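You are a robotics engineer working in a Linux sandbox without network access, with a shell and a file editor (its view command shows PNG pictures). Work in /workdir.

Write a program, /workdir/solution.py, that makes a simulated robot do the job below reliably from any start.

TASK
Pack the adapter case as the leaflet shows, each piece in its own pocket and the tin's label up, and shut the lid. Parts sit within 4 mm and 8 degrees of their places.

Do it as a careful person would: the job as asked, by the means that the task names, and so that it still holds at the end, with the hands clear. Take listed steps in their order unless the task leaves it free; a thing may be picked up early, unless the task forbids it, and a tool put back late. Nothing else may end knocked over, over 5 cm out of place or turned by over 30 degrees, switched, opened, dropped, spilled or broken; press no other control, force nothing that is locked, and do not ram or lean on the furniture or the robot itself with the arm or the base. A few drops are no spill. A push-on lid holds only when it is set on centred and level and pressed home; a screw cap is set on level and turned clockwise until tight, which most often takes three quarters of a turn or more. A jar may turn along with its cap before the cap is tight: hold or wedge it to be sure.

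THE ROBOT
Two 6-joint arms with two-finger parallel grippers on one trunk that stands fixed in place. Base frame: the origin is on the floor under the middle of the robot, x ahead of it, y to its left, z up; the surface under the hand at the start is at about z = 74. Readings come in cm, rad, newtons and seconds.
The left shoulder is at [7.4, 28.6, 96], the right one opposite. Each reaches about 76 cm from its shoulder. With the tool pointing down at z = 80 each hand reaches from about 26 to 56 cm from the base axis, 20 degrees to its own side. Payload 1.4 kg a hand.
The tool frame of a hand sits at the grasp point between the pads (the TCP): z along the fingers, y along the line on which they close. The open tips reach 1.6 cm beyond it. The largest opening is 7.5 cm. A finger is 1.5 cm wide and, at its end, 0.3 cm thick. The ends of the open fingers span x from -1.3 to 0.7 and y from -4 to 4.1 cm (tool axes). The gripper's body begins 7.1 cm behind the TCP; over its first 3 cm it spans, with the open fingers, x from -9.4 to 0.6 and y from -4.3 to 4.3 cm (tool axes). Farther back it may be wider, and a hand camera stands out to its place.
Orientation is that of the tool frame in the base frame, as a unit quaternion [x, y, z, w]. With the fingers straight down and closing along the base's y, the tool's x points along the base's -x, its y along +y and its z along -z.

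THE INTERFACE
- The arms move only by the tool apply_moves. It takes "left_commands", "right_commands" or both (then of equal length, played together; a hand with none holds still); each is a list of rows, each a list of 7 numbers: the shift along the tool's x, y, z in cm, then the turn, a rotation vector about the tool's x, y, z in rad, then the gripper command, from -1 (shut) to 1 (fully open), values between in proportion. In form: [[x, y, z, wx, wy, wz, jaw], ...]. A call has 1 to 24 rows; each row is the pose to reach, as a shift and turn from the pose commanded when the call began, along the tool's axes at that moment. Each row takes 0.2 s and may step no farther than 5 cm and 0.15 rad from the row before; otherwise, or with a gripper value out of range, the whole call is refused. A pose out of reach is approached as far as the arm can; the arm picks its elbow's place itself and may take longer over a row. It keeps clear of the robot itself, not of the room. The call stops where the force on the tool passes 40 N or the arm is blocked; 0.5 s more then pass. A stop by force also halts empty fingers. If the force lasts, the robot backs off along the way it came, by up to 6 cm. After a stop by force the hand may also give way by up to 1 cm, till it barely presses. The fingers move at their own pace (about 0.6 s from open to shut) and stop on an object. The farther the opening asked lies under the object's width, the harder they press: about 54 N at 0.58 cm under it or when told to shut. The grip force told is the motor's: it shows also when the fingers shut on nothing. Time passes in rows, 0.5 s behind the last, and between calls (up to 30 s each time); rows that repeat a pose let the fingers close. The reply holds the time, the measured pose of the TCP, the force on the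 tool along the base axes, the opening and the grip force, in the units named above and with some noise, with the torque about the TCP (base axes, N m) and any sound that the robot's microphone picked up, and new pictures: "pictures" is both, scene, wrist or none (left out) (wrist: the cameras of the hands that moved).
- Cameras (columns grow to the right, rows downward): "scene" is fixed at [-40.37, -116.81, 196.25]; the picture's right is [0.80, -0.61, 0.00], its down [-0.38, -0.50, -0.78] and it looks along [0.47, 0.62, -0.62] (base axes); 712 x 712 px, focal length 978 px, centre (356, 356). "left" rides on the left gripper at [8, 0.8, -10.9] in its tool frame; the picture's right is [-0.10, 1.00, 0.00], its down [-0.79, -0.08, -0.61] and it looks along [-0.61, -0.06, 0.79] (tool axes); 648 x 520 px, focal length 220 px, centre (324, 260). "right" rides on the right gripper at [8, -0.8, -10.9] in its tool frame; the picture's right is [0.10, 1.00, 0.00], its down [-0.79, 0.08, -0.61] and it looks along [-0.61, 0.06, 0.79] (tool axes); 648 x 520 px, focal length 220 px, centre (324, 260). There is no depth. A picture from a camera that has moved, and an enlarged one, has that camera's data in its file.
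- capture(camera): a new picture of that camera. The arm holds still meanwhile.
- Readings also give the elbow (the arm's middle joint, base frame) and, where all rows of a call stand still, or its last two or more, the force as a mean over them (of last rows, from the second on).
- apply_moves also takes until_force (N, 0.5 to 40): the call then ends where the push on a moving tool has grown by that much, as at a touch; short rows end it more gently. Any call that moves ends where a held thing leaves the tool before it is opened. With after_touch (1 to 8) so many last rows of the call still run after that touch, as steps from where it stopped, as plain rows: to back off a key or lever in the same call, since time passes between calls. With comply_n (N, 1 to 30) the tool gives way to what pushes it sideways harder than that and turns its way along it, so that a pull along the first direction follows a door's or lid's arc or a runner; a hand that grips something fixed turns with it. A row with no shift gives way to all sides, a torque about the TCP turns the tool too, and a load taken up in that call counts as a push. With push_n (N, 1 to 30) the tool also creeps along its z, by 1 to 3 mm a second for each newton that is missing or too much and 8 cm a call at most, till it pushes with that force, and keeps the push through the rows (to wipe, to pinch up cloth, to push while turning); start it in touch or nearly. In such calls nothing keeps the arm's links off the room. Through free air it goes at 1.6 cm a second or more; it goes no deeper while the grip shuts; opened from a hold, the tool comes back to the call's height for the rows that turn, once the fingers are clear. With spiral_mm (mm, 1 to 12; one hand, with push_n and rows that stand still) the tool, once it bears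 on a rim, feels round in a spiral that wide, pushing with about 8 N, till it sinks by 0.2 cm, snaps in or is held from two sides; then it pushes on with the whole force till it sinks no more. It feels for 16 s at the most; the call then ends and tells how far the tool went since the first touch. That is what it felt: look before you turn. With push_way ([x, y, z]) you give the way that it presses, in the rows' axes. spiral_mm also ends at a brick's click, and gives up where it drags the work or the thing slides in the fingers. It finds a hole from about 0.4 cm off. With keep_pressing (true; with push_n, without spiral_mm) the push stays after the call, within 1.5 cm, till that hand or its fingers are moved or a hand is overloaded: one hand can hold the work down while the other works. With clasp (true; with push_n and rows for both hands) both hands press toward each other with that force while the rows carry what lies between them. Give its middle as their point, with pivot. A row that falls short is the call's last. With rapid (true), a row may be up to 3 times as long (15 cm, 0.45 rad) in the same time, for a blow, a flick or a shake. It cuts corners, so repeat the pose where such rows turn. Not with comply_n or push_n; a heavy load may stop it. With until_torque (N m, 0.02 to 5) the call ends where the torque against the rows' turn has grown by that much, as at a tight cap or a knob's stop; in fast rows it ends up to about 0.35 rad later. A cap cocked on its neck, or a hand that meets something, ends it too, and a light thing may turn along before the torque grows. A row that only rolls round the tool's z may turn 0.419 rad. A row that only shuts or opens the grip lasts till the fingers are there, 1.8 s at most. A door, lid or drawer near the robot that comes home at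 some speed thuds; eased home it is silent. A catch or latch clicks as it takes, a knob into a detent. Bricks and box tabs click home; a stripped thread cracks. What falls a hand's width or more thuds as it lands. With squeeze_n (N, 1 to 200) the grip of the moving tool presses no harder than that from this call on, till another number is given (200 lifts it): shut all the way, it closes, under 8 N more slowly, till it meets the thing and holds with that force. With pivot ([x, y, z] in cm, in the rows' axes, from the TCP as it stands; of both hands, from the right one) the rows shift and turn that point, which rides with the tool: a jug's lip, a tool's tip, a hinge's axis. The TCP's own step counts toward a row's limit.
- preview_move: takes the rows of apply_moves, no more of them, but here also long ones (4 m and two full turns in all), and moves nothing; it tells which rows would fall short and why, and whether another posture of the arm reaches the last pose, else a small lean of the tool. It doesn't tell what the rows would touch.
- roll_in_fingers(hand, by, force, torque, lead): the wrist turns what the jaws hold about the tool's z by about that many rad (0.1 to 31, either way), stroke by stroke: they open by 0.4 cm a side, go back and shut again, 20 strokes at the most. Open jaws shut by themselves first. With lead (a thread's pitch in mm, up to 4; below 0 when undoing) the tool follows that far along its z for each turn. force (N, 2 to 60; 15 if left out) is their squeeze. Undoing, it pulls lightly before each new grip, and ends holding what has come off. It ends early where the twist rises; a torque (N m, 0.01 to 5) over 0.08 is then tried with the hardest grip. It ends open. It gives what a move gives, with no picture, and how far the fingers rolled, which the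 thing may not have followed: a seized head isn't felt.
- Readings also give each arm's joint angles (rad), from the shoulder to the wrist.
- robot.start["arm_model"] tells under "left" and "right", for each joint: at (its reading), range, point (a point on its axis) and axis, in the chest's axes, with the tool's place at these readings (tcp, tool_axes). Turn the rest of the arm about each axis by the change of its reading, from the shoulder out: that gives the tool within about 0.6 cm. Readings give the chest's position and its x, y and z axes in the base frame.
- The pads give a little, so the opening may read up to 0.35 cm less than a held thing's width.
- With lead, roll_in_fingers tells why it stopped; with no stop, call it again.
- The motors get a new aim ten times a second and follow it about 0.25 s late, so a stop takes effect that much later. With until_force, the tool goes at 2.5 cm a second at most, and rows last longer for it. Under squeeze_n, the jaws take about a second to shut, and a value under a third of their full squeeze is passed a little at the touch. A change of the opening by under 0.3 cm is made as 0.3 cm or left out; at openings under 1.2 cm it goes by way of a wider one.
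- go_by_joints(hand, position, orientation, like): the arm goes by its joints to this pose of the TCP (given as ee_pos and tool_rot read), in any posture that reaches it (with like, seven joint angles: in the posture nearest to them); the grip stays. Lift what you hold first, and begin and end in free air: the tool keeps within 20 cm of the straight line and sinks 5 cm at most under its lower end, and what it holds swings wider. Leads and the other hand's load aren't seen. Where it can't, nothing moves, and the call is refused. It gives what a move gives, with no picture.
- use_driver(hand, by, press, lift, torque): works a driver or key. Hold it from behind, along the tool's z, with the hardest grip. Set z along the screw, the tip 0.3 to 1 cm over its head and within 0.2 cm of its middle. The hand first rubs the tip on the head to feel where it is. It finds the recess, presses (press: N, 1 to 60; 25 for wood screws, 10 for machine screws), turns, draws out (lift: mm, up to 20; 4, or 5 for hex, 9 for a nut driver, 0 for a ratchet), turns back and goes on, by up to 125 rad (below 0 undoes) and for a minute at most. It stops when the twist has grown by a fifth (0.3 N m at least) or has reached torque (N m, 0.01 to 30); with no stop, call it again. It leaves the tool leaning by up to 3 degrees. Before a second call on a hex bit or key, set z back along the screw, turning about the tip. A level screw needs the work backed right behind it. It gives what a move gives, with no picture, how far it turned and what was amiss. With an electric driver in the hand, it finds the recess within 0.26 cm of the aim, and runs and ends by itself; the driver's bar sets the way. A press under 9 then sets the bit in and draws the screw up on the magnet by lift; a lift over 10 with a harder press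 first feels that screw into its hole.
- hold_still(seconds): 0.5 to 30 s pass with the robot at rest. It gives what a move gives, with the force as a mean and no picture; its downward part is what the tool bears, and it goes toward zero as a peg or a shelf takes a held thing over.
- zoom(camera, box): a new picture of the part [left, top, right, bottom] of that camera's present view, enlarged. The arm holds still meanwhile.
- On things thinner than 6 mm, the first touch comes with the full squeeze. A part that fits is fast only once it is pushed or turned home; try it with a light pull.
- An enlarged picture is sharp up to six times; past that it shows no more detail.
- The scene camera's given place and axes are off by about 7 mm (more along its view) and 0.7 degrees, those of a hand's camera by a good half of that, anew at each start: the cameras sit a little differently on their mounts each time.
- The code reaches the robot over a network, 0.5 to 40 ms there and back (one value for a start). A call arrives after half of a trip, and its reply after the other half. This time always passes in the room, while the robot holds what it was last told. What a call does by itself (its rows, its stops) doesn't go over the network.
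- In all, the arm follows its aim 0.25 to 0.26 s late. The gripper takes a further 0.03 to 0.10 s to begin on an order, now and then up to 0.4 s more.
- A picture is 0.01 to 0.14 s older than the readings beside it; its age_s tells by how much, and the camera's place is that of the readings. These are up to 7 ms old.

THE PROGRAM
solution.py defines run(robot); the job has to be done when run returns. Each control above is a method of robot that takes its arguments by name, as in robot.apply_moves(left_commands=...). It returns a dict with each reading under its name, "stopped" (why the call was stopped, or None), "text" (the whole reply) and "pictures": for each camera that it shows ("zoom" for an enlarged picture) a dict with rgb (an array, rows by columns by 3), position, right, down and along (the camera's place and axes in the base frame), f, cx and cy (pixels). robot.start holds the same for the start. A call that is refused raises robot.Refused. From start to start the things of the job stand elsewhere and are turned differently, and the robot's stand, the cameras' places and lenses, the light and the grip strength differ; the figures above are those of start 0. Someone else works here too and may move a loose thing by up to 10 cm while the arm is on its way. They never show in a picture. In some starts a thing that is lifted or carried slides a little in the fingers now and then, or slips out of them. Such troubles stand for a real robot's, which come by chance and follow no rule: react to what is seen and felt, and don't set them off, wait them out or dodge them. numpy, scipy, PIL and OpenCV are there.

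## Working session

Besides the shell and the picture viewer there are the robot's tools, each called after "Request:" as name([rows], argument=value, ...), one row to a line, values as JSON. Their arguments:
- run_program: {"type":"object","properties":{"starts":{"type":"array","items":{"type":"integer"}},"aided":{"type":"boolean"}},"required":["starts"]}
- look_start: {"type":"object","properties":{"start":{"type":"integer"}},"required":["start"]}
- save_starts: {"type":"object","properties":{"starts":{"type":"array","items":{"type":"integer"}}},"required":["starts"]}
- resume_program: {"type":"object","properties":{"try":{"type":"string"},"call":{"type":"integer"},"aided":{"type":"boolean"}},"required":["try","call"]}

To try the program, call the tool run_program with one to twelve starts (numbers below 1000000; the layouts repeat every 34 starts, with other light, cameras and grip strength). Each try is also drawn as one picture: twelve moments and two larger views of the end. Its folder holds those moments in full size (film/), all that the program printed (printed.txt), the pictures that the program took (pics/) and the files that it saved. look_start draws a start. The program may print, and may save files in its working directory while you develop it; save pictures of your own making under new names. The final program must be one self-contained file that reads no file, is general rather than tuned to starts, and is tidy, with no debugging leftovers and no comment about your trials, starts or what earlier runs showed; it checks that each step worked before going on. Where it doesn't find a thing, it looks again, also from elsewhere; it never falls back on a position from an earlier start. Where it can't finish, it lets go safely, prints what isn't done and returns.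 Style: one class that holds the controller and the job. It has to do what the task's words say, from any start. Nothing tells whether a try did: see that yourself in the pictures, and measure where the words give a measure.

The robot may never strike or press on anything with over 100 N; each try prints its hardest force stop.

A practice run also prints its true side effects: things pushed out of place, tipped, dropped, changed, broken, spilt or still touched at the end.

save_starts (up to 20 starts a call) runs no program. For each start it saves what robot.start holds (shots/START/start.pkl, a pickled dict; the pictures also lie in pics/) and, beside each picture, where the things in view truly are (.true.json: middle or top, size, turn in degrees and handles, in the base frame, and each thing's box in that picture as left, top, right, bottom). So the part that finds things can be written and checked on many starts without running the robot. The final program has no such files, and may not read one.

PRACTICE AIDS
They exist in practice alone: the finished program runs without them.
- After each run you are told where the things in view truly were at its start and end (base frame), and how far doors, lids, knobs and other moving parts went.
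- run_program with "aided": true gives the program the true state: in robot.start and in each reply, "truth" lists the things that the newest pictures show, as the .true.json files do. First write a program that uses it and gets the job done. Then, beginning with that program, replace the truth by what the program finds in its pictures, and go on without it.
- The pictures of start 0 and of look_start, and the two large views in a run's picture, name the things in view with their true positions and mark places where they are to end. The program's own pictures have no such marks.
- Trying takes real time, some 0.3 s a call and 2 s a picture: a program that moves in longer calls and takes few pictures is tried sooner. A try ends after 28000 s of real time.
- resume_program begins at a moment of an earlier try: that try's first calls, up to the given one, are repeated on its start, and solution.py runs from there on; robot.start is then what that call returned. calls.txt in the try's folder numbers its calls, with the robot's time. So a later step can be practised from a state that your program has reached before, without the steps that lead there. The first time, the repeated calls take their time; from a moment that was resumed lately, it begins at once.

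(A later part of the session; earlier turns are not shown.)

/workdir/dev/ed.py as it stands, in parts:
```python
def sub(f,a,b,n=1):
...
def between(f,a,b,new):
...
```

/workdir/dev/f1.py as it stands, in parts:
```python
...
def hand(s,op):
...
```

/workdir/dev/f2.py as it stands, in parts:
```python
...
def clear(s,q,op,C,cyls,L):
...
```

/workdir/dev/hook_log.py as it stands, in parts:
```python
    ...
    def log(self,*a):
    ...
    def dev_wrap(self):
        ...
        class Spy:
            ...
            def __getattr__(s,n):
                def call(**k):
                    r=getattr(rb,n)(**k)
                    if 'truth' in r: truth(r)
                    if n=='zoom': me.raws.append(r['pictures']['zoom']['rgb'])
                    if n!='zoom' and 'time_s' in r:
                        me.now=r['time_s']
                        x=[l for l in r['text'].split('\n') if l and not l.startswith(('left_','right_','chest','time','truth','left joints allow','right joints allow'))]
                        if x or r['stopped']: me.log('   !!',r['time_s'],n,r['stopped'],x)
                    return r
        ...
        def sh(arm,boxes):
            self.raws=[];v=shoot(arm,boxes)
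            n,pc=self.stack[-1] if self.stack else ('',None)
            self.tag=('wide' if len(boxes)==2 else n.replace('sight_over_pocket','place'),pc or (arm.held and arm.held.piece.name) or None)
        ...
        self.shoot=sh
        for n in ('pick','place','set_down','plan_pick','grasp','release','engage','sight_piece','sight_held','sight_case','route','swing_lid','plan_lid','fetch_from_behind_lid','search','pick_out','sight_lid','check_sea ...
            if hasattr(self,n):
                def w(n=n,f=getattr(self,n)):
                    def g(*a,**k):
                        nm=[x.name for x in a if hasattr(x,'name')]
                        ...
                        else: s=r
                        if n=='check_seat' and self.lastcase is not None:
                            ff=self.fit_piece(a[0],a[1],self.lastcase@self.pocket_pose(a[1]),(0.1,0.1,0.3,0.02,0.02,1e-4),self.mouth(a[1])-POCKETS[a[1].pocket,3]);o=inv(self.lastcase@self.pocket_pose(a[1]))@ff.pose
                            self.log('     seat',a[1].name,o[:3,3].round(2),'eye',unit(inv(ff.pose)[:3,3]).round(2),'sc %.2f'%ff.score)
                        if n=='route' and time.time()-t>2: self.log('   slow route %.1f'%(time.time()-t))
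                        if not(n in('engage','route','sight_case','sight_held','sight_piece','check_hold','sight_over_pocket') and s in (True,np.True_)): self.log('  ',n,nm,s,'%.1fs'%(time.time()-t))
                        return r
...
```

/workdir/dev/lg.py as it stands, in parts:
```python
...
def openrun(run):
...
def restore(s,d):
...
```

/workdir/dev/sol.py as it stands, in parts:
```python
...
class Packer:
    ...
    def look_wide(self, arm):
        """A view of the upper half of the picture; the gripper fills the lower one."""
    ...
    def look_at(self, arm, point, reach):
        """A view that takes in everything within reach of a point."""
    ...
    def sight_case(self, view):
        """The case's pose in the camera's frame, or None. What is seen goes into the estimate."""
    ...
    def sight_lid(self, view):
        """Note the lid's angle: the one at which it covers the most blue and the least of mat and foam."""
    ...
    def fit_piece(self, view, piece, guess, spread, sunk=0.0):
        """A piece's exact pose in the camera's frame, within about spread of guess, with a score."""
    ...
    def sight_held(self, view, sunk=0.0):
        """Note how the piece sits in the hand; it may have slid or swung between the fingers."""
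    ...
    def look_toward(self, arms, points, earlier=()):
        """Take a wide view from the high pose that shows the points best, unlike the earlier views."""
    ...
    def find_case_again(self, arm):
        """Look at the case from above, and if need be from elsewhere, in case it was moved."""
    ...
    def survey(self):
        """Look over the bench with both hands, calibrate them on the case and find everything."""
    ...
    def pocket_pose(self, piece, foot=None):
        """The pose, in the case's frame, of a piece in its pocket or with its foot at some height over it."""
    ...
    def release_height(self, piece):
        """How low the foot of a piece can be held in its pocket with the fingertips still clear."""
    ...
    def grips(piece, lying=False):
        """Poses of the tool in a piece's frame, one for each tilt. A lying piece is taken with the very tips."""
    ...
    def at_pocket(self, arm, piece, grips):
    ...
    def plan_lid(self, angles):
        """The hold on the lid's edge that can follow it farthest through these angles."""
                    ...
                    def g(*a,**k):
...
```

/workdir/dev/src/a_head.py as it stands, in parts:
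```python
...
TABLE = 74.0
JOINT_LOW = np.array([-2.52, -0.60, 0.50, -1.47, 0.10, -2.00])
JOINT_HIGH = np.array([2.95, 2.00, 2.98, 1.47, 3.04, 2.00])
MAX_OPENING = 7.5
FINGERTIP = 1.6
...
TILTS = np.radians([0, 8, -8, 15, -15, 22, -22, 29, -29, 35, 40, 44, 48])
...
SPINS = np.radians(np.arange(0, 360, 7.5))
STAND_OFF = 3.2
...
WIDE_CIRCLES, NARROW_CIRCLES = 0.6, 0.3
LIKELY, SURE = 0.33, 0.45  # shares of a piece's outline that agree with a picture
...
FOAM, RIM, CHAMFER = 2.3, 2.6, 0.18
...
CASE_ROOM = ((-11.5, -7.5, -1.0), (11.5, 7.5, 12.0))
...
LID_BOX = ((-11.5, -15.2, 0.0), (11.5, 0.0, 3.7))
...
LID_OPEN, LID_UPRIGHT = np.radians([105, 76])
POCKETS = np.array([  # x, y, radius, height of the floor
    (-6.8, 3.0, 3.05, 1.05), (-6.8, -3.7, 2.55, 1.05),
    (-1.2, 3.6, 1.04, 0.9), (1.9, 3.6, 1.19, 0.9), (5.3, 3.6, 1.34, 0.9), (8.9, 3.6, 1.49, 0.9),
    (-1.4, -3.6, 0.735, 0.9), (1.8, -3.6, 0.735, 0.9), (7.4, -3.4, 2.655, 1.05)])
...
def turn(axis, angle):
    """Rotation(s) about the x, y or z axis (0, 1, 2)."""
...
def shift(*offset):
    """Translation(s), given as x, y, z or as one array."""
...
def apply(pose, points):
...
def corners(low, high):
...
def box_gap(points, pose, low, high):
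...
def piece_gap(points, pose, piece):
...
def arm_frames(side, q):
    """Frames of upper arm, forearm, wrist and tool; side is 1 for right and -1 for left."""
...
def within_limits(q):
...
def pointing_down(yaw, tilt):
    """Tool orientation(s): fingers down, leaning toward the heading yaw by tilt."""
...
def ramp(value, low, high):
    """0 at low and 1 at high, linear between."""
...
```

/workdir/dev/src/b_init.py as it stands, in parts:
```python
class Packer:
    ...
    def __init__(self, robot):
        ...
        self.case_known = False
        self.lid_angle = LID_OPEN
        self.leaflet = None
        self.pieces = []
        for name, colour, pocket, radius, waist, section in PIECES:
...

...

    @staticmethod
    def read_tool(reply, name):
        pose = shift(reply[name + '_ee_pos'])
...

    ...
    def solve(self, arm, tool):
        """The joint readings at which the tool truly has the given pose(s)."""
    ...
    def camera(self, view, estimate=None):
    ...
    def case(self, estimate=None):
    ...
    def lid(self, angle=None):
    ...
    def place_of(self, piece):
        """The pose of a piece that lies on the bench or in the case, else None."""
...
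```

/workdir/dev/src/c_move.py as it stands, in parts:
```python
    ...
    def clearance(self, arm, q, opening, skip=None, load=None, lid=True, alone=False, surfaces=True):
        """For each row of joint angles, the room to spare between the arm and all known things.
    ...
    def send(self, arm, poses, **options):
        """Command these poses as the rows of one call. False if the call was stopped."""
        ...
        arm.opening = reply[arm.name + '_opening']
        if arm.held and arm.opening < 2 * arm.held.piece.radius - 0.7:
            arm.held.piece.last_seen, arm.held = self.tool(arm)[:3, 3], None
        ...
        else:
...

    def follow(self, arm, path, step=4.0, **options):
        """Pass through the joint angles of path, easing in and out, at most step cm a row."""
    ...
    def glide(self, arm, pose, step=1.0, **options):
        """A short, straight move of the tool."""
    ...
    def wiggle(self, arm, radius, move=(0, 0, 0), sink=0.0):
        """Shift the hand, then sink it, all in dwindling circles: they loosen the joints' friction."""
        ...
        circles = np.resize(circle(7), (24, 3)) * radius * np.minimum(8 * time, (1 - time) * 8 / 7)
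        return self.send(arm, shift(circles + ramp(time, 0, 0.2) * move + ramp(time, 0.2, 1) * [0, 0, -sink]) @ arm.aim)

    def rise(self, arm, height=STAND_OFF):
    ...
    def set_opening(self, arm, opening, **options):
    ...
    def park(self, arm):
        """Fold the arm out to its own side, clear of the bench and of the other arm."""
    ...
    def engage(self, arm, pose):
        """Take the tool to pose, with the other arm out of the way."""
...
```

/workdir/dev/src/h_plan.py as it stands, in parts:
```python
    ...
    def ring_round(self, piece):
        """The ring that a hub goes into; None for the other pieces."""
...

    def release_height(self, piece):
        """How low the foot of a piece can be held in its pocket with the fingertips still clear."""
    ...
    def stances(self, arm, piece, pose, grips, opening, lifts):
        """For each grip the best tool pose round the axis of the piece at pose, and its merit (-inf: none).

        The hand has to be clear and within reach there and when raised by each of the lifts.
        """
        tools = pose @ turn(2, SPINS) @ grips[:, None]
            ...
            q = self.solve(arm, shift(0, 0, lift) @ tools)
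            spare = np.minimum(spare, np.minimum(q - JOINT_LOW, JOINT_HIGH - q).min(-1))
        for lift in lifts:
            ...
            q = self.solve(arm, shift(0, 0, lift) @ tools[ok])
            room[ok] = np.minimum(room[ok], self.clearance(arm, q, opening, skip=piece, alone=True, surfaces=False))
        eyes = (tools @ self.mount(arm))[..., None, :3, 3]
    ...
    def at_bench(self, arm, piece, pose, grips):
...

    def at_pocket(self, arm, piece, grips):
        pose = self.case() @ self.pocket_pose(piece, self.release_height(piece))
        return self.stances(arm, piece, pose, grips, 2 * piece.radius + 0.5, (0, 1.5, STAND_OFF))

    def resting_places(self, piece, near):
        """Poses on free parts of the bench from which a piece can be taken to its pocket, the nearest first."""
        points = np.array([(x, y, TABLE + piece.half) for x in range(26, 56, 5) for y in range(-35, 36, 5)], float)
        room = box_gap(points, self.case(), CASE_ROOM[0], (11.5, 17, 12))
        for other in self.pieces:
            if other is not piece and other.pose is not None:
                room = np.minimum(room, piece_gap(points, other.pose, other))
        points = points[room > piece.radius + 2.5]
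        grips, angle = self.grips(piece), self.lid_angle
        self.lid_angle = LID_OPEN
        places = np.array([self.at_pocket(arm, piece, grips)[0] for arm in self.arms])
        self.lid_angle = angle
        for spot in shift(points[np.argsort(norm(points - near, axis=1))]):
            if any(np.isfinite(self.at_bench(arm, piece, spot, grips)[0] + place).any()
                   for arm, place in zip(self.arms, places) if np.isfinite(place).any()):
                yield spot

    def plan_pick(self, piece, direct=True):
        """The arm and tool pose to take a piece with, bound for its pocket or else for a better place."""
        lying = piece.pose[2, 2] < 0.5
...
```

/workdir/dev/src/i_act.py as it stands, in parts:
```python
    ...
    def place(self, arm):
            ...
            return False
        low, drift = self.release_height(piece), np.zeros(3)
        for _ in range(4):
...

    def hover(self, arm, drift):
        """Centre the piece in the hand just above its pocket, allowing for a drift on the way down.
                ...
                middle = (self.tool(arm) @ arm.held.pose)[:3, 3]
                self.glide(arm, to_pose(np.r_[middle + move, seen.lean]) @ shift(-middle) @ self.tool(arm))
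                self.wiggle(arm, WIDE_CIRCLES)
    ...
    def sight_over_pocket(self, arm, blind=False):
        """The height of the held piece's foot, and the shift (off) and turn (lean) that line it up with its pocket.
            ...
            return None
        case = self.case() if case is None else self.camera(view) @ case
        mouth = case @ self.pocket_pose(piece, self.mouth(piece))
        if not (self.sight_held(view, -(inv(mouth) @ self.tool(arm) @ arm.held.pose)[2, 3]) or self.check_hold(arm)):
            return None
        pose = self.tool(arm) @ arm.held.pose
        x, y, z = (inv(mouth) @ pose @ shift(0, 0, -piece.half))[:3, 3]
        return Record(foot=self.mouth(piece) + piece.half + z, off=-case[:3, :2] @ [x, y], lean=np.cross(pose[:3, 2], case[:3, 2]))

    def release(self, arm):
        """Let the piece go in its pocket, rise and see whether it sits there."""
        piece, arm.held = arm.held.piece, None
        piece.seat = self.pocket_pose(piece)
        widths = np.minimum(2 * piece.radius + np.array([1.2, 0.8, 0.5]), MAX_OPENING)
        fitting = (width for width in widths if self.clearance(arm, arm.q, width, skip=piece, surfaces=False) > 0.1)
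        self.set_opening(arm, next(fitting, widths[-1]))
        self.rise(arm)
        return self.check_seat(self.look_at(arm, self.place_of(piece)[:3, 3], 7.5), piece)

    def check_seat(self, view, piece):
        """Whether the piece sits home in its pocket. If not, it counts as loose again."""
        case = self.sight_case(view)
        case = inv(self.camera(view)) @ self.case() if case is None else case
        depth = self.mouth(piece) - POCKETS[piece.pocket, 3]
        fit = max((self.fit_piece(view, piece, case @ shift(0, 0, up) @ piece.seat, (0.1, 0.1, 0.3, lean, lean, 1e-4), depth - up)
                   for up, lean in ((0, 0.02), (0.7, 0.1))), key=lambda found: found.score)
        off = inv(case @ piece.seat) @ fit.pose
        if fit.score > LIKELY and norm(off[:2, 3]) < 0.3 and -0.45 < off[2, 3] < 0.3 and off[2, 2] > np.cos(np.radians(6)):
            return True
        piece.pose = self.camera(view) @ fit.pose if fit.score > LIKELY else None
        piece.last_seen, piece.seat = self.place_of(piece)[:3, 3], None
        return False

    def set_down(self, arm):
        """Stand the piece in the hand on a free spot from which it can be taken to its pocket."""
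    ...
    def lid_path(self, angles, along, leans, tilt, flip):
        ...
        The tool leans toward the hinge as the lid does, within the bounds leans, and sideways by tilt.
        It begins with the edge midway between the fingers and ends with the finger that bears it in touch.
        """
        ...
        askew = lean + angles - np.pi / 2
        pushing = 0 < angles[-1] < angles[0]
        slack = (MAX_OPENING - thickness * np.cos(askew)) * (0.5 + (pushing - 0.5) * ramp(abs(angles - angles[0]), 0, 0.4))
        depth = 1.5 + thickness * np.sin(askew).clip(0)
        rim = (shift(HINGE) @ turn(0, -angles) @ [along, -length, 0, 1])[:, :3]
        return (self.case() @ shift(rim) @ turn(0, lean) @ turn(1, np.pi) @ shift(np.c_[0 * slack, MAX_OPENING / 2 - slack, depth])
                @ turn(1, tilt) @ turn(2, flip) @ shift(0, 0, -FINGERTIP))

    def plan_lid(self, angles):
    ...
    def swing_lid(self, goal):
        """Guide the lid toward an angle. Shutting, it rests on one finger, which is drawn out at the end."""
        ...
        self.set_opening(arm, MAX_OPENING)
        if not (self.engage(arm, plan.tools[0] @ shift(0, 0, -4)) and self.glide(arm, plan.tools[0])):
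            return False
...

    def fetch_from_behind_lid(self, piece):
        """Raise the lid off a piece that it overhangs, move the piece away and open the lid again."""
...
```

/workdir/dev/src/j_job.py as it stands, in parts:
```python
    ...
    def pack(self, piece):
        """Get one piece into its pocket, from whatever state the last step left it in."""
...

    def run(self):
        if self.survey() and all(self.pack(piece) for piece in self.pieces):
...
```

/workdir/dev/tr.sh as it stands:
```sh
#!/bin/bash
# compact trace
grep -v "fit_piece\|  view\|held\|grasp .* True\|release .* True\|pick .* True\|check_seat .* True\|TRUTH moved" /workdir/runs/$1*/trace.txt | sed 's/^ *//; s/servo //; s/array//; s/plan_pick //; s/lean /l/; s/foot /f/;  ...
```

```bash
cd /workdir; for s in 2 19 13; do dev/tr.sh 020_start$s | grep -v "^seat\|place .* True" | sed 's/ sc 0\.[0-9]*//; s/ l[0-9.]*$//; s/ *(\[.*//' | tr '\n' ';' | cut -c1-2600; echo; dev/tr.sh 020_start$s 200| tail -8; done
```

```text
      2 sight_case [] False 0.2s;pick_out ['red sleeve'] False 1.1s;sight_case [] False 0.4s;pick_out ['red sleeve'] True 4.1s;search ['red sleeve'] True 40.5s;survey [] True 133.5s;['large ring'] ('left', 'tilt 0',;[0.08 0.5 ] f5.88;[-0.1 -0.06] f2.47;[0. 0.] f1.64;['small ring'] ('left', 'tilt 22',;[ 0.19 -0.13] f5.25;[ 0.02 -0.18] f3.15;[ 0.02 -0.03] f2.88;[ 0.12 -0.03] f2.05;[-0.08 0.1 ] f2.70;[-0.03 -0.14] f2.03;[0.04 0.02] f3.02;[ 0.03 -0.06] f1.72;['large hub'] ('left', 'tilt 0',;[-0.14 0.11] f4.42;[0.12 0.12] f3.42;[0.09 0.04] f3.92;[-0.1 0.04] f1.33;['small hub'] ('left', 'tilt 0',;[ 0.36 -0.12] f5.08;[-0.19 0.06] f3.47;[-0.15 0.03] f3.75;[ 0.01 -0.01] f3.76;[0.06 0.02] f1.52;['red sleeve'] ('right', 'tilt 2',;[0.33 0.13] f4.89;[ 0.05 -0.23] f2.71;[-0.01 -0.14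] f2.79;[-0.06 0.07] f2.77;[0.13 0.05] f2.12;[-0.13 -0.08] f2.72;[0.13 0.08] f2.14;[-0.11 -0.02] f2.81;[-0.07 -0.01] f1.40;['yellow sleeve'] ('right', 'tilt 22',;[-0.13 0.08] f5.20;[-0.04 -0.25] f2.56;[ 0.01 -0.07] f2.75;[0.06 0.09] f2.17;[-0. -0.04] f2.91;[0.09 0.06] f1.15;['purple sleeve'] ('right', 'tilt 0',;[0.2 0.47] f5.01;[-0.14 -0.43] f2.51;[ 0.12 -0.1 ] f2.85;[-0.09 0.01] f2.88;[0.04 0.14] f2.07;[-0.14 -0.03] f2.93;[-0.12 -0.08] f2.67;[0.12 0.01] f2.01;[-0.04 -0.07] f2.85;[0.03 0.08] f1.33;['blue sleeve'] ('right', 'tilt 8',;[0.33 0.37] f5.26;[ 0.06 -0.32] f2.35;[0.16 0.13] f2.87;[-0.14 -0.05] f2.84;[0.1 0.07] f1.40;['first adapter'] ('right', 'tilt 8',;[0.4 0. ] f4.74;[-0.29 -0.01] f2.56;[-0.06 0.12] f2.78;[ 0.01 -0.1 ] f2.90;[-0.03 -0.06] f1.13;['second adapter'] ('right', 'tilt 0',;      2 slow route 2.1;[0.4 0.22] f4.37;[-0.23 -0.33] f2.22;[-0.07 0.09] f2.96;[ 0.09 -0.04] f1.24;['tin'] ('left', 'tilt 0',;[0.2 0.05] f5.31;[-0.16 0.05] f2.55;[ 0.1 -0.01] f2.86;[ 0.06 -0.04] f1.70;plan_lid [] ('left', 30, 32, np.float64(30.96)) 1.2s;sight_lid [] (None, np.float64(105.0)) 0.1s;swing_lid [] False 30.2s;

[-0.16 0.05] f2.55 l0.1 sc 0.71
[ 0.1 -0.01] f2.86 l0.2 sc 0.70
[ 0.06 -0.04] f1.70 l0.4 sc 0.71
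seat tin [-0.01 0.06 -0.02] eye [-0.22 -0.4 0.89] sc 0.77
place ['left'] True 62.9s
plan_lid [] ('left', 30, 32, np.float64(30.96)) 1.2s
sight_lid [] (None, np.float64(105.0)) 0.1s
swing_lid [] False 30.2s
survey [] True 80.4s;['large ring'] ('left', 'tilt 0',;[-0.13 0.21] f5.02;[-0.01 0.12] f2.55;[0.01 0.01] f1.72;['small ring'] ('right', 'tilt 8',;[0.26 0.1 ] f5.37;[-0.01 0.01] f2.99;[0.19 0.05] f2.13;[-0.08 -0.1 ] f3.00;[0.08 0.11] f2.03;[-0.08 -0.08] f3.01;[0.03 0.02] f1.94;['large hub'] ('left', 'tilt 0',;[-0.25 -0.13] f4.71;[0.11 0.24] f3.46;[ 0.01 -0.09] f3.82;[-0.03 0.08] f1.39;['small hub'] ('left', 'tilt 0',;[-0.03 0.58] f5.02;[-0.08 0.1 ] f3.39;[ 0.03 -0.12] f3.95;[-0. 0.03] f3.72;[0.01 0.02] f1.48;['red sleeve'] ('right', 'tilt 0',;[ 0.17 -0.23] f4.87;[-0.14 -0.34] f2.63;[0.06 0.12] f2.80;[ 0.07 -0.02] f2.88;[-0.02 0.01] f1.44;['yellow sleeve'] ('right', 'tilt 0',;[0.12 0.05] f4.99;[-0.11 -0.26] f2.47;[0.09 0.11] f2.90;[-0.02 -0.03] f2.79;[0.04 0.05] f1.44;['purple sleeve'] ('right', 'tilt 0',;[-0.04 0.21] f5.10;[ 0. -0.24] f2.47;[-0.04 -0.06] f2.77;[0.03 0.04] f1.61;['blue sleeve'] ('right', 'tilt 0',;[0.06 0.17] f5.09;[ 0.02 -0.15] f2.62;[-0.04 0.04] f2.81;[0.03 0.05] f1.46;['first adapter'] ('right', 'tilt 29',;[-0. -0.11] f4.42;[0.02 0.15] f3.06;[-0.05 -0.1 ] f2.81;[0.05 0. ] f2.09;[-0.03 -0.1 ] f2.86;[0.07 0.04] f1.16;['second adapter'] ('right', 'tilt 8',;[0.05 0.2 ] f4.83;[-0.05 -0.12] f2.38;[-0.02 0.02] f2.93;[ 0.05 -0.06] f1.24;['tin'] ('left', 'tilt 29',;[0.27 0.04] f5.13;[-0.09 -0.26] f2.98;[0.04 0.04] f2.72;[ 0.12 -0.17] f1.90;plan_lid [] ('right', 30, 32, np.float64(30.26)) 0.9s;sight_lid [] (None, np.float64(103.0)) 0.1s;swing_lid [] False 34.0s;

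[-0.09 -0.26] f2.98 l0.5 sc 0.66
[0.04 0.04] f2.72 l0.4 sc 0.65
[ 0.12 -0.17] f1.90 l0.6 sc 0.66
seat tin [-0.08 -0.11 -0.01] eye [0.43 0.64 0.64] sc 0.73
place ['left'] True 44.2s
plan_lid [] ('right', 30, 32, np.float64(30.26)) 0.9s
sight_lid [] (None, np.float64(103.0)) 0.1s
swing_lid [] False 34.0s
sight_case [] False 0.4s;      2 sight_case [] False 0.3s;survey [] True 115.4s;['large ring'] ('left', 'tilt 29',;[0.3 0.14] f5.58;[-0.19 -0.15] f2.50;[0.01 0.1 ] f2.85;[-0.03 -0.01] f1.89;['small ring'] ('left', 'tilt 0',;[ 0.1 -0.03] f5.03;[-0.14 -0.18] f2.73;[-0.04 0.03] f2.73;[ 0.01 -0.03] f1.90;['large hub'] ('left', 'tilt 15',;set_down ['left'] True 10.1s;['large hub'] ('left', 'tilt 15',;[-0.24 -0.01] f4.57;[-0.11 0.18] f3.27;[ 0.04 -0.02] f3.74;[-0.03 0.07] f1.31;['small hub'] ('left', 'tilt 15',;set_down ['left'] True 14.7s;['small hub'] ('left', 'tilt 0',;set_down ['left'] True 16.4s;['small hub'] ('left', 'tilt 0',;set_down ['left'] True 15.5s;['small hub'] ('left', 'tilt 0',;set_down ['left'] True 16.2s;['small hub'] ('left', 'tilt 0',;[0.16 0.36] f5.17;[-0.09 -0.1 ] f3.62;[-0.1 -0.04] f3.69;[ 0.07 -0.04] f1.71;['red sleeve'] ('left', 'tilt 15',;[0.23 0.05] f5.28;[-0.16 0.08] f2.33;[0.04 0. ] f2.93;[ 0.06 -0.04] f2.13;[ 0.05 -0.06] f3.01;[ 0.08 -0.03] f1.43;['yellow sleeve'] ('right', 'tilt 0',;[0.35 0.21] f5.22;[ 0.08 -0.09] f2.54;[0.07 0. ] f1.37;['purple sleeve'] ('right', 'tilt 0',;[ 0.38 -0.09] f5.35;[-0.3 -0.03] f2.43;[ 0.02 -0.02] f2.85;[0.09 0.05] f1.36;['blue sleeve'] ('right', 'tilt 0',;[-0.11 0.5 ] f5.22;[ 0.01 -0.32] f2.32;[0.14 0.1 ] f3.04;[-0.11 -0.15] f2.65;[0.07 0.12] f3.05;[0.13 0.07] f1.40;['first adapter'] ('right', 'tilt 22',;[-0.15 0.24] f4.94;[-0.03 -0.16] f2.46;[-0.04 -0.03] f2.77;sight_case [] False 0.3s;[0.16 0.09] f1.20;['second adapter']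 ('right', 'tilt 22',;[ 0.02 -0.01] f4.55;[-0.23 0.08] f2.47;[-0.15 -0.09] f2.70;[0.14 0.05] f3.04;[0.12 0.08] f1.25;['tin'] ('left', 'tilt 0',;[0.39 0.14] f5.20;[ 0.04 -0.19] f2.73;[-0.13 0.05] f2.78;[ 0.06 -0.04] f2.89;[ 0.07 -0.05] f1.66;plan_lid [] ('left', 30, 32, np.float64(30.82)) 1.0s;!! 674.7 apply_moves None ['heard: click'];sight_lid [] (None, np.float64(0.0)) 0.0s;swing_lid [] True 53.6s;

[ 0.06 -0.04] f2.89 l0.1 sc 0.71
[ 0.07 -0.05] f1.66 l0.2 sc 0.71
seat tin [-0.06 0.04 -0.07] eye [ 0.45 -0.17 0.88] sc 0.79
place ['left'] True 64.3s
plan_lid [] ('left', 30, 32, np.float64(30.82)) 1.0s
!! 674.7 apply_moves None ['heard: click']
sight_lid [] (None, np.float64(0.0)) 0.0s
swing_lid [] True 53.6s
```

View /workdir/runs/020_start13/film.png

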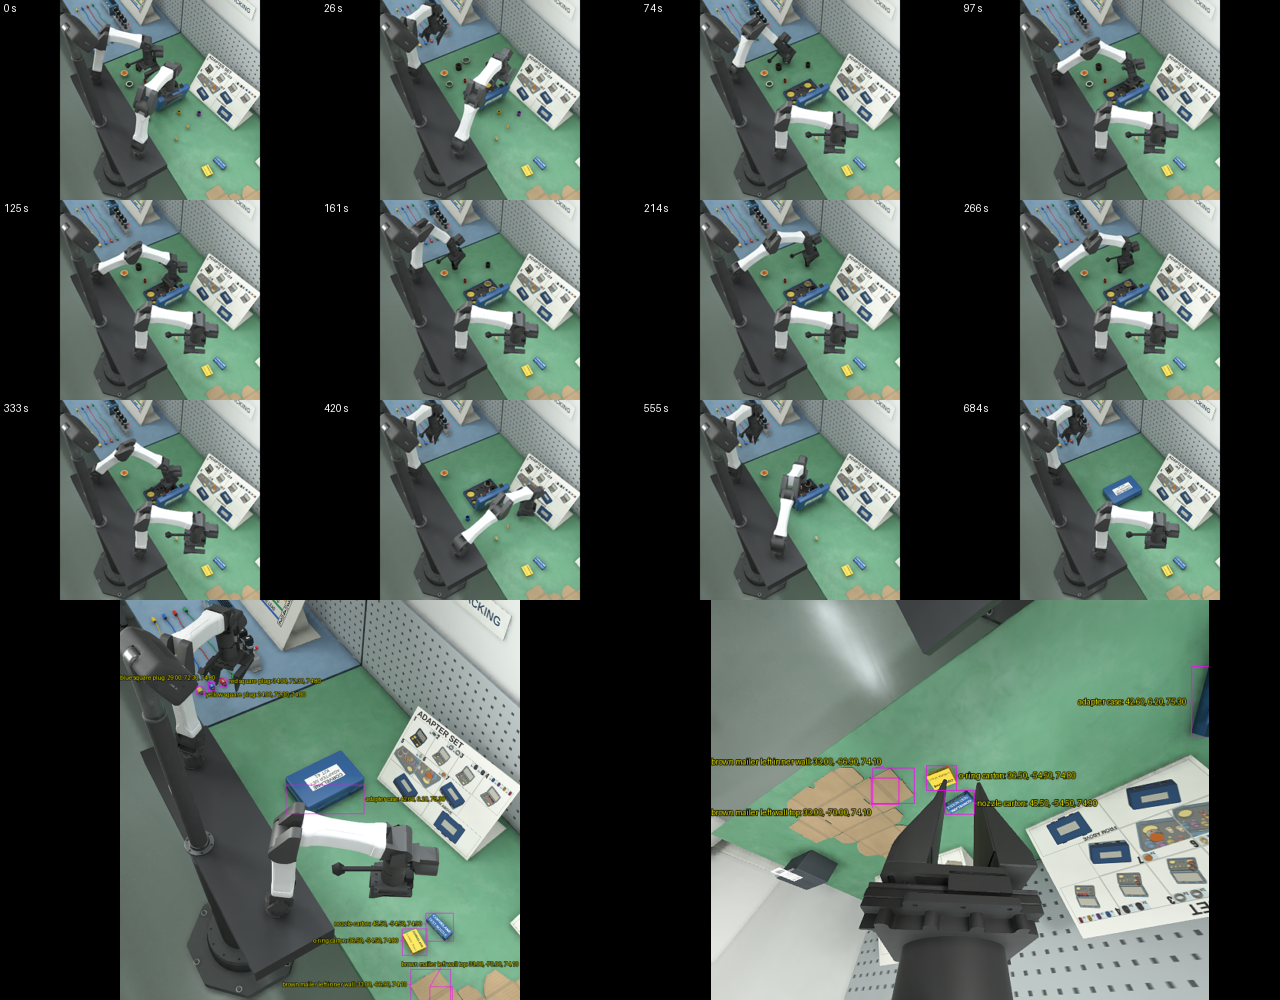

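```bash
cd /workdir/dev; cat > r6.py <<'E'
from lg import *
for run in sys.argv[1:]:
    s,L=openrun(run);k=max(i for i,d in enumerate(L) if d['tag']=='release')
    P,v,p=restore(s,L[k])
    for a in P.arms:
        d=[d for d in L if d['arm']==a.name][-1];a.home,a.home_point=d['home'];a.mount=d['mount']
    an=np.linspace(LID_OPEN,0,32);pl=P.plan_lid(an)
    print(run,pl.arm.name,len(pl.tools))
    for i in (0,3,6,9,15,22,len(pl.tools)-1):
        T=inv(P.lid(an[i]))@pl.tools[i];print(int(np.degrees(an[i])),'tips',apply(T,[[0,3.75,1.6],[0,-3.75,1.6]]).round(1).tolist(),'z',T[:3,2].round(2),P.solve(pl.arm,pl.tools[i]).round(2))
E
python r6.py 020_start2 020_start19 020_start13; tail -12 ../runs/020_start2/calls.txt; ls ../runs/020_start2/film
```

```text
020_start2 left 30
105 tips [[3.9, -11.0, 0.2], [3.9, -15.3, 6.4]] z [0.   0.82 0.57] [0.85 0.68 1.28 0.93 1.36 0.96]
94 tips [[3.9, -11.9, 0.2], [3.9, -15.1, 7.0]] z [0.   0.91 0.42] [0.83 0.61 1.34 0.94 1.35 0.94]
84 tips [[3.9, -12.8, 0.4], [3.9, -14.7, 7.7]] z [0.   0.97 0.25] [0.8  0.54 1.42 0.94 1.34 0.91]
74 tips [[3.9, -13.4, 0.1], [3.9, -14.0, 7.6]] z [0.   1.   0.08] [0.76 0.46 1.53 0.92 1.33 0.87]
54 tips [[3.9, -13.7, -0.0], [3.9, -13.6, 7.5]] z [ 0.    1.   -0.01] [0.58 0.23 1.99 0.54 1.09 0.76]
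30 tips [[3.9, -13.8, -0.6], [3.9, -10.7, 6.2]] z [ 0.    0.91 -0.41] [0.47 0.25 2.17 0.39 1.06 0.65]
6 tips [[3.9, -14.2, -1.1], [3.9, -8.6, 3.9]] z [ 0.    0.67 -0.75] [0.42 0.39 2.28 0.17 1.04 0.59]
020_start19 right 30
105 tips [[-3.9, -15.3, 6.4], [-3.9, -11.0, 0.2]] z [0.64 0.63 0.44] [ 0.81 -0.13  2.43  0.26  1.   -0.11]
94 tips [[-3.9, -15.1, 7.0], [-3.9, -11.9, 0.2]] z [0.64 0.69 0.32] [ 0.74 -0.12  2.35  0.36  0.96 -0.18]
84 tips [[-3.9, -14.7, 7.7], [-3.9, -12.8, 0.4]] z [0.64 0.74 0.19] [ 0.68 -0.09  2.28  0.44  0.93 -0.25]
74 tips [[-3.9, -14.0, 7.6], [-3.9, -13.4, 0.1]] z [0.64 0.76 0.06] [ 0.6  -0.02  2.2   0.5   0.89 -0.33]
54 tips [[-3.9, -13.6, 7.5], [-3.9, -13.7, -0.0]] z [ 0.64  0.76 -0.01] [ 0.39  0.32  1.9   0.78  0.65 -0.53]
30 tips [[-3.9, -10.7, 6.2], [-3.9, -13.8, -0.6]] z [ 0.64  0.7  -0.32] [ 0.32  0.53  1.79  0.77  0.64 -0.64]
6 tips [[-3.9, -8.6, 3.9], [-3.9, -14.2, -1.1]] z [ 0.64  0.51 -0.57] [ 0.29  0.71  1.75  0.67  0.64 -0.69]
020_start13 left 30
105 tips [[3.9, -11.9, -0.9], [3.9, -14.5, 6.1]] z [-0.39  0.87  0.32] [0.88 0.72 1.15 0.95 1.84 0.88]
94 tips [[3.9, -12.9, -0.7], [3.9, -14.2, 6.7]] z [-0.39  0.91  0.16] [0.86 0.65 1.22 0.95 1.84 0.86]
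84 tips [[3.9, -13.7, -0.2], [3.9, -13.7, 7.3]] z [-0.39  0.92 -0.  ] [0.83 0.58 1.31 0.92 1.82 0.83]
74 tips [[3.9, -13.7, 0.0], [3.9, -13.7, 7.5]] z [-0.39  0.92 -0.  ] [0.74 0.38 1.63 0.66 1.68 0.79]
54 tips [[3.9, -13.7, -0.0], [3.9, -13.6, 7.5]] z [-0.39  0.92 -0.01] [0.51 0.16 2.11 0.2  1.33 0.75]
30 tips [[3.9, -13.8, -0.6], [3.9, -10.7, 6.2]] z [-0.39  0.84 -0.38] [0.4  0.2  2.28 0.02 1.26 0.66]
6 tips [[3.9, -14.2, -1.1], [3.9, -8.6, 3.9]] z [-0.39  0.61 -0.69] [ 0.34  0.36  2.38 -0.23  1.22  0.61]
372 687.7 s zoom
373 690.5 s apply_moves
374 694.0 s apply_moves
375 697.5 s apply_moves
376 699.5 s apply_moves
377 703.2 s apply_moves
378 706.9 s apply_moves
379 710.6 s apply_moves
380 713.6 s apply_moves
381 713.6 s zoom
382 713.6 s zoom
383 717.6 s apply_moves
00_0s.png
01_26s.png
02_66s.png
03_105s.png
04_135s.png
05_177s.png
06_221s.png
07_281s.png
08_351s.png
09_488s.png
10_606s.png
11_718s.png
```

```bash
cd /workdir/dev; cat > r7.py <<'E'
from lg import *
s,L=openrun('020_start13')
for k,d in enumerate(L):
    if d['tag']=='check_hold' and 'hub' in d['piece'] and L[k-1]['tag']=='pick':
        P,v,p=restore(s,d);P.sight_held(v);arm=v.arm;g=inv(arm.held.pose)
        ms=P.at_pocket(arm,p,P.grips(p))[0]
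        print(k,p.name,arm.held.pose[:3,3].round(2),'%.1f'%np.degrees(np.arctan2(arm.held.pose[0,2],-arm.held.pose[2,2])),P.at_pocket(arm,p,g[None])[0].round(1),ms.round(1))
        pose=P.case()@P.pocket_pose(p,P.release_height(p));tools=pose@turn(2,SPINS)@g
        sp=np.min([np.minimum(q-JOINT_LOW,JOINT_HIGH-q).min(-1) for q in [P.solve(arm,shift(0,0,l)@tools) for l in (0,1.5,3.2)]],0)
        rm=np.min([P.clearance(arm,P.solve(arm,shift(0,0,l)@tools),2*p.radius+.5,skip=p,alone=True,surfaces=False) for l in (0,1.5,3.2)],0)
        print('   ',[(i,float(sp[i].round(2)),float(rm[i].round(2))) for i in range(48) if sp[i]>-0.05 and rm[i]>-0.4][:12])
E
python r7.py
```

```text
28 large hub [ 0.25 -0.01  1.69] -15.1 [-inf] [-inf  1.8  1.2  2.3  2.1  2.4  2.1  2.5  2.1  2.5  2.5  2.5  2.5]
    [(0, 0.45, -0.01), (1, 0.44, -0.01), (2, 0.42, -0.01), (3, 0.39, -0.01), (4, 0.35, -0.01), (46, 0.48, -0.01), (47, 0.47, -0.01)]
32 large hub [ 0.19 -0.01  1.82] -15.0 [2.2] [-inf  1.8  1.2  2.3  2.1  2.4  2.1  2.5  2.1  2.5  2.5  2.5  2.5]
    [(0, 0.46, 0.1), (1, 0.44, 0.1), (2, 0.41, 0.1), (3, 0.39, 0.1), (4, 0.35, 0.1), (46, 0.48, 0.1), (47, 0.47, 0.1)]
40 small hub [ 0.11 -0.01  1.48] -14.7 [-inf] [2.3 2.4 2.1 2.3 2.  2.4 2.  2.4 2.  2.4 2.4 2.4 2.4]
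    [(0, 0.65, -0.2), (1, 0.63, -0.2), (2, 0.61, -0.2), (3, 0.58, -0.2), (4, 0.54, -0.2), (5, 0.5, -0.2), (6, 0.46, -0.2), (7, 0.42, -0.2), (8, 0.37, -0.2), (9, 0.33, -0.2), (10, 0.22, -0.2), (11, 0.08, -0.2)]
44 small hub [-0.18 -0.01  1.32] 0.5 [-inf] [2.3 2.4 2.1 2.3 2.  2.4 2.  2.4 2.  2.4 2.4 2.4 2.4]
    [(0, 0.12, -0.25), (1, 0.15, -0.25), (2, 0.17, -0.25), (3, 0.2, -0.25), (4, 0.23, -0.25), (5, 0.26, -0.25), (6, 0.29, -0.25), (7, 0.32, -0.25), (8, 0.35, -0.25), (9, 0.37, -0.25), (10, 0.32, -0.25), (11, 0.19, -0.25)]
48 small hub [-0.03 -0.02  1.56] 0.3 [-inf] [2.3 2.4 2.1 2.3 2.  2.4 2.  2.4 2.  2.4 2.4 2.4 2.4]
    [(0, 0.09, -0.02), (1, 0.13, -0.02), (2, 0.16, -0.02), (3, 0.19, -0.02), (4, 0.22, -0.02), (5, 0.25, -0.02), (6, 0.28, -0.02), (7, 0.31, -0.02), (8, 0.34, -0.02), (9, 0.36, -0.02), (10, 0.32, -0.02), (11, 0.19, -0.02)]
52 small hub [-0.01 -0.01  1.44] 0.1 [-inf] [2.3 2.4 2.1 2.3 2.  2.4 2.  2.4 2.  2.4 2.4 2.4 2.4]
    [(0, 0.12, -0.13), (1, 0.15, -0.13), (2, 0.18, -0.13), (3, 0.21, -0.13), (4, 0.24, -0.13), (5, 0.27, -0.13), (6, 0.29, -0.13), (7, 0.32, -0.13), (8, 0.35, -0.13), (9, 0.37, -0.13), (10, 0.32, -0.13), (11, 0.19, -0.13)]
57 small hub [-0.   -0.01  1.81] -0.2 [2.3] [2.3 2.4 2.1 2.3 2.  2.4 2.  2.4 2.  2.4 2.4 2.4 2.4]
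    [(0, 0.12, 0.23), (1, 0.15, 0.23), (2, 0.18, 0.23), (3, 0.2, 0.23), (4, 0.23, 0.23), (5, 0.26, 0.23), (6, 0.29, 0.23), (7, 0.31, 0.23), (8, 0.34, 0.23), (9, 0.36, 0.23), (10, 0.32, 0.23), (11, 0.19, 0.23)]
```

```bash
cd /workdir/dev; python - <<'E'
from ed import *
sub('b_init.py',"        self.lid_angle = LID_OPEN\n","        self.lid_angle = LID_OPEN\n        self.clicked = False\n")
sub('c_move.py',"        if arm.held and arm.opening <","        self.clicked |= 'click' in reply['text']\n        if arm.held and arm.opening <")
sub('c_move.py',"ramp(time, 0.2, 1) *","ramp(time, 0.15, 0.65) *")
between('h_plan.py','    def release_height','    @staticmethod\n    def grips','''    def release_height(self, piece, grips):
        """For each grip, how low the foot of a piece can be held in its pocket with the fingertips still clear."""
        tips = apply(grips, [(-0.7, 0, FINGERTIP), (0.7, 0, FINGERTIP)])[..., 2].min(-1) + piece.half
        return np.clip(max(self.mouth(piece), RIM - 0.15) + 0.35 - tips, POCKETS[piece.pocket, 3] + 0.15, self.mouth(piece) - 0.45)

''')
sub('h_plan.py','''        The hand has to be clear and within reach there and when raised by each of the lifts.
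        """''','''        The hand has to be clear and within reach there and when raised by each of the lifts. Once the
        piece is in the hand, a little less room will do than was planned with.
        """
        grace = 0.0 if arm.held is None else 1.0''')
sub('h_plan.py',"np.minimum(q - JOINT_LOW, JOINT_HIGH - q).min(-1))","np.minimum(q - JOINT_LOW, JOINT_HIGH - q).min(-1) + 0.04 * grace)")
sub('h_plan.py',"room[ok] = np.minimum(room[ok], self.clearance(arm, q, opening, skip=piece, alone=True, surfaces=False))","free = self.clearance(arm, q, opening, skip=piece, alone=True, surfaces=False)\n            room[ok] = np.minimum(room[ok], free + 0.15 * grace)")
between('h_plan.py','    def at_pocket','    def plan_pick','''    def at_pocket(self, arm, piece, grips):
        lowered = shift(np.outer(self.release_height(piece, grips) - self.mouth(piece), [0, 0, 1])) @ grips
        pose = self.case() @ self.pocket_pose(piece, self.mouth(piece))
        return self.stances(arm, piece, pose, lowered, 2 * piece.radius + 0.5, (0, STAND_OFF / 2, STAND_OFF))

    def resting_places(self, piece, near):
        """Poses on free parts of the bench from which a piece can be taken to its pocket, the nearest first."""
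        points = np.array([(x, y, TABLE + piece.half) for x in range(26, 56, 5) for y in range(-35, 36, 5)], float)
        room = box_gap(points, self.case(), CASE_ROOM[0], (11.5, 17, 12))
        for other in self.pieces:
            if other is not piece and other.pose is not None:
                room = np.minimum(room, piece_gap(points, other.pose, other))
        points = points[room > piece.radius + 2.5]
        grips, angle = self.grips(piece), self.lid_angle
        self.lid_angle = LID_OPEN
        places = np.array([self.at_pocket(arm, piece, grips)[0] for arm in self.arms])
        self.lid_angle = angle
        for spot in shift(points[np.argsort(norm(points - near, axis=1))]):
            if np.isinf(places).all() or any(np.isfinite(self.at_bench(arm, piece, spot, grips)[0] + place).any()
                                             for arm, place in zip(self.arms, places) if np.isfinite(place).any()):
                yield spot

''')
between('i_act.py','        low, drift =','    def hover','''        drift = np.zeros(3)
        for _ in range(4):
            seen = self.hover(arm, drift)
            if not seen:
                break
            hovering, mouth, low = arm.aim, self.mouth(piece), self.release_height(piece, inv(arm.held.pose))
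            self.wiggle(arm, NARROW_CIRCLES, seen.off + drift, seen.foot - low + 0.4)
            seen = self.sight_over_pocket(arm, blind=True)
            if seen and low + 0.2 < seen.foot < mouth - 0.08 and norm(seen.off) < 0.25:
                self.wiggle(arm, NARROW_CIRCLES, seen.off * (seen.foot > mouth - 0.35), 0.4)
                seen = self.sight_over_pocket(arm, blind=True)
            if not seen:
                break
            if seen.foot < mouth - 0.35 and norm(seen.off) < 0.4:
                return self.release(arm)
            drift = np.clip(drift + 0.5 * seen.off, -0.15, 0.15)
            self.wiggle(arm, WIDE_CIRCLES, (hovering - arm.aim)[:3, 3] + 0.5 * seen.off)
        self.rise(arm, above[2, 3] - self.tool(arm)[2, 3])
        return False

''')
sub('i_act.py','np.r_[middle + move, seen.lean]','np.r_[middle + move + [0, 0, 0.35], seen.lean]')
between('i_act.py','        return self.check_seat(','    def set_down','''        if self.sits_home(self.look_at(arm, self.place_of(piece)[:3, 3], 7.5), piece, 0.3):
            return True
        return self.inspect([piece])

    def sits_home(self, view, piece, tolerance):
        """Whether the view shows the piece upright in its pocket, within tolerance of its place."""
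        case = self.sight_case(view)
        seat = (inv(self.camera(view)) @ self.case() if case is None else case) @ piece.seat
        depth = self.mouth(piece) - POCKETS[piece.pocket, 3]
        fit = max((self.fit_piece(view, piece, seat @ shift(0, 0, up), (0.1, 0.1, 0.3, lean, lean, 1e-4), depth - up)
                   for up, lean in ((0, 0.02), (0.7, 0.1))), key=lambda found: found.score)
        off = inv(seat) @ fit.pose
        return (fit.score > LIKELY and norm(off[:2, 3]) < tolerance and -2 * tolerance < off[2, 3] < tolerance
                and off[2, 2] > np.cos(np.radians(6)))

    def inspect(self, pieces):
        """Look at packed pieces from above, and from elsewhere if in doubt. What is not home counts as loose again."""
        views = []
        for _ in range(3):
            view = pieces and self.look_toward(self.arms, np.array([self.place_of(piece)[:3, 3] for piece in pieces]), views)
            if view:
                views.append(view)
                self.sight_case(view)
                pieces = [piece for piece in pieces
                          if not self.sits_home(self.look_at(view.arm, self.place_of(piece)[:3, 3], 5.0), piece, 0.38)]
        for piece in pieces:
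            piece.last_seen, piece.seat = self.place_of(piece)[:3, 3], None
        return not pieces

''')
sub('i_act.py','''        pushing = 0 < angles[-1] < angles[0]
        slack = (MAX_OPENING - thickness * np.cos(askew)) * (0.5 + (pushing - 0.5) * ramp(abs(angles - angles[0]), 0, 0.4))
        depth = 1.5 + thickness * np.sin(askew).clip(0)
''','''        depth = 1.5 + thickness * np.sin(askew).clip(0)
        play = MAX_OPENING - thickness * np.cos(askew) - (1.5 - thickness * np.sin(askew)) * np.tan(-askew).clip(0)
        pushing = (angles[-1] < angles[0]) * ramp(angles, *np.radians([45, 70]))
        slack = play.clip(0) * (0.5 + (pushing - 0.5) * ramp(abs(angles - angles[0]), 0, 0.3))
''')
sub('i_act.py','It begins with the edge midway between the fingers and ends with the finger that bears it in touch.','It begins with the edge midway between the fingers. Then the outer finger pushes the lid\n        as long as that is needed to shut it; otherwise the inner one bears it.')
between('i_act.py','        if not (self.engage(arm, plan.tools[0] @','    def fetch_from','''        case = self.case()
        if not self.engage(arm, plan.tools[0] @ shift(0, 0, -4)):
            return False
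        self.sight_case(self.look_wide(arm))
        if norm(self.case() - case) > 1 or not self.glide(arm, plan.tools[0]):
            return False
        self.clicked = False
        self.follow(arm, [arm.q, *self.solve(arm, plan.tools)], 1.2)
        self.glide(arm, self.tool(arm) @ shift(0, 0, -4), 0.4)
        self.lid_angle = goal
        self.look_at_lid(arm)
        return abs(self.lid_angle - goal) < np.radians(14)

    def look_at_lid(self, arm):
        view = self.look_toward([arm], apply(self.lid(), corners(*LID_BOX)))
        if view:
            self.sight_lid(view)

    def press_lid(self):
        """Press on the lid, near its free edge, till the catch takes."""
        point = apply(self.lid(), [(0, LID_BOX[0][1] + 2.5, LID_BOX[1][2] + 1)])[0]
        tools = (shift(point) @ pointing_down(SPINS[:, None], TILTS[:5]) @ shift(0, 0, -FINGERTIP)).reshape(-1, 4, 4)
        for _, arm, tool in sorted(product([0], self.arms, tools), key=lambda option: option[2][2, 2] + 0.01 * option[1].side * point[1]):
            q = self.solve(arm, shift([(0, 0, -4), (0, 0, STAND_OFF)]) @ tool)
            if within_limits(q).all() and (self.clearance(arm, q, 0, lid=False, alone=True) > 0).all():
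                self.set_opening(arm, 0)
                if self.engage(arm, shift(0, 0, STAND_OFF) @ tool) and self.glide(arm, tool):
                    self.send(arm, [arm.aim] * 16, push_n=12)
                    arm.aim = arm_frames(arm.side, arm.q)[-1]
                    self.glide(arm, shift(0, 0, STAND_OFF) @ tool)
                return self.look_at_lid(arm)

''')
between('j_job.py','    def run(self)',None,'''    def shut_lid(self):
        """Shut the lid. It counts as shut once it is seen to be down and its catch was heard or pressed home."""
        for _ in range(4):
            if self.lid_angle > np.radians(14):
                if not self.swing_lid(0):
                    self.find_case_again(self.arms[0])
                    continue
            if not self.clicked or self.lid_angle > np.radians(3):
                self.press_lid()
            if self.lid_angle <= np.radians(3):
                return True
        return False

    def let_go(self):
        """Stand down whatever is still in a hand."""
        for arm in self.arms:
            for _ in range(3):
                if arm.held:
                    self.set_down(arm)

    def unpacked(self):
        return [piece for piece in self.pieces if piece.seat is None]

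    def do_job(self):
        """Pack the pieces in the leaflet's order, check them all and shut the lid."""
        if not self.survey():
            return False
        for _ in range(3):
            for piece in self.unpacked():
                ring = self.ring_round(piece)
                if (ring is None or ring.seat is not None) and not self.pack(piece):
                    self.let_go()
            if not self.unpacked() and self.inspect([piece for piece in self.pieces if piece.colour != 'white']):
                return self.shut_lid()
        return False

    def run(self):
        try:
            done = self.do_job()
        except self.robot.Refused as refusal:
            print('The robot refused a call:', refusal)
            done = False
        self.let_go()
        for arm in self.arms:
            self.park(arm)
        if not done:
            print('Not done:', ', '.join([f'{piece.name} not packed' for piece in self.unpacked()] + ['lid not shut']))
''')
s=open('hook_log.py').read()
s=s.replace("'check_seat','check_hold','fit_piece'","'sits_home','shut_lid','check_hold','fit_piece'")
i=s.index("                        if n=='check_seat' and");j=s.index("                        if n=='route' and time")
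s=s[:i]+"""                        if n=='sits_home':
                            cs=self.lastcase if self.lastcase is not None else inv(self.camera(a[0]))@self.case()
                            ff=self.fit_piece(a[0],a[1],cs@self.pocket_pose(a[1]),(0.1,0.1,0.3,0.02,0.02,1e-4),self.mouth(a[1])-POCKETS[a[1].pocket,3]);o=inv(cs@self.pocket_pose(a[1]))@ff.pose
                            self.log('     seat',a[1].name,o[:3,3].round(2),'case' if self.lastcase is not None else 'est','lean %.1f'%np.degrees(np.arccos(o[2,2])),'sc %.2f'%ff.score)
"""+s[j:]
s=s.replace("'check_hold','sight_over_pocket') and s in","'check_hold','sight_over_pocket','sits_home') and s in").replace("if x or r['stopped']:","if x or r['stopped'] or 'push_n' in k:")
open('hook_log.py','w').write(s)
E
cat > hook_press.py <<'E'
    def shut_lid(self):
        self.swing_lid(0);self.log('clicked',self.clicked);self.press_lid();return True
E
./build.sh hook_log.py hook_press.py; python r6.py 020_start2 | cut -c1-80; python q3.py | awk '{$2="";$3="";$4=""; print}' | tr '\n' ';' | sed "s/[(),']//g"
```

```text
1569 ../solution.py
020_start2 left 30
105 tips [[3.9, -11.0, 0.2], [3.9, -15.3, 6.4]] z [0.   0.82 0.57] [0.85 0.68 1.
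94 tips [[3.9, -11.0, -1.7], [3.9, -14.2, 5.1]] z [0.   0.91 0.42] [0.8  0.55 1.
84 tips [[3.9, -11.8, -3.2], [3.9, -13.7, 4.1]] z [0.   0.97 0.25] [0.74 0.45 1.
74 tips [[3.9, -13.1, -3.7], [3.9, -13.7, 3.8]] z [0.   1.   0.08] [0.7  0.38 1.
54 tips [[3.9, -13.7, -1.4], [3.9, -13.6, 6.1]] z [ 0.    1.   -0.01] [0.55 0.23
30 tips [[3.9, -13.8, -0.6], [3.9, -10.7, 6.2]] z [ 0.    0.91 -0.41] [0.47 0.25
6 tips [[3.9, -14.2, -1.1], [3.9, -8.6, 3.9]] z [ 0.    0.67 -0.75] [0.42 0.39 2
0    [r 76 r 105 l 7] 2.1s;1    -98 [l 76 r 105 l 7] 2.1s;2    [r 76 r 105 l 7] 2.4s;3    [l 76 l 105 l 7] 2.4s;4    [l 76 l 105 l 7] 1.7s;5    [r 76 r 105 r 7] 1.4s;6    [l 76 l 92 l 7] 2.0s;7    [r 76 l 105 r 20] 1.9s;8    [l 76 l 105 l 7] 1.9s;9    2 [l 76 l 105 l 7] 1.4s;10    [l 76 l 105 l 7] 1.4s;11    [r 76 r 105 r 24] 2.0s;12    [l 76 l 105 l 34] 1.4s;13    [r 76 r 105 l 7] 1.7s;14    43 [r 76 r 105 r 7] 2.4s;15    [l 76 l 105 l 7] 1.6s;16    [r 76 r 105 l 7] 1.3s;17    [r 76 r 105 l 7] 1.6s;18    [l 76 l 105 l 7] 1.6s;19    [l 76 l 105 r 7] 2.1s;20    [l 76 l 105 l 7] 1.9s;21    [l 76 l 105 l 7] 1.7s;22    [l 76 r 105 l 7] 1.4s;23    [l 76 l 105 l 7] 1.5s;24    [l 76 l 105 l 7] 1.2s;25    [l 76 l 95 l 7] 1.6s;26    13 [l 76 l 105 r 7] 1.8s;27    -82 [r 76 l 105 r 7] 2.7s;28    [r 76 r 105 l 7] 1.7s;29    [r 76 r 105 l 34] 1.8s;30    [l 76 l 105 l 7] 2.4s;31    [l 76 l 105 l 7] 2.0s;32    [r 76 r 105 l 7] 1.7s;33    [r 76 r 105 l 7] 2.3s;
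```

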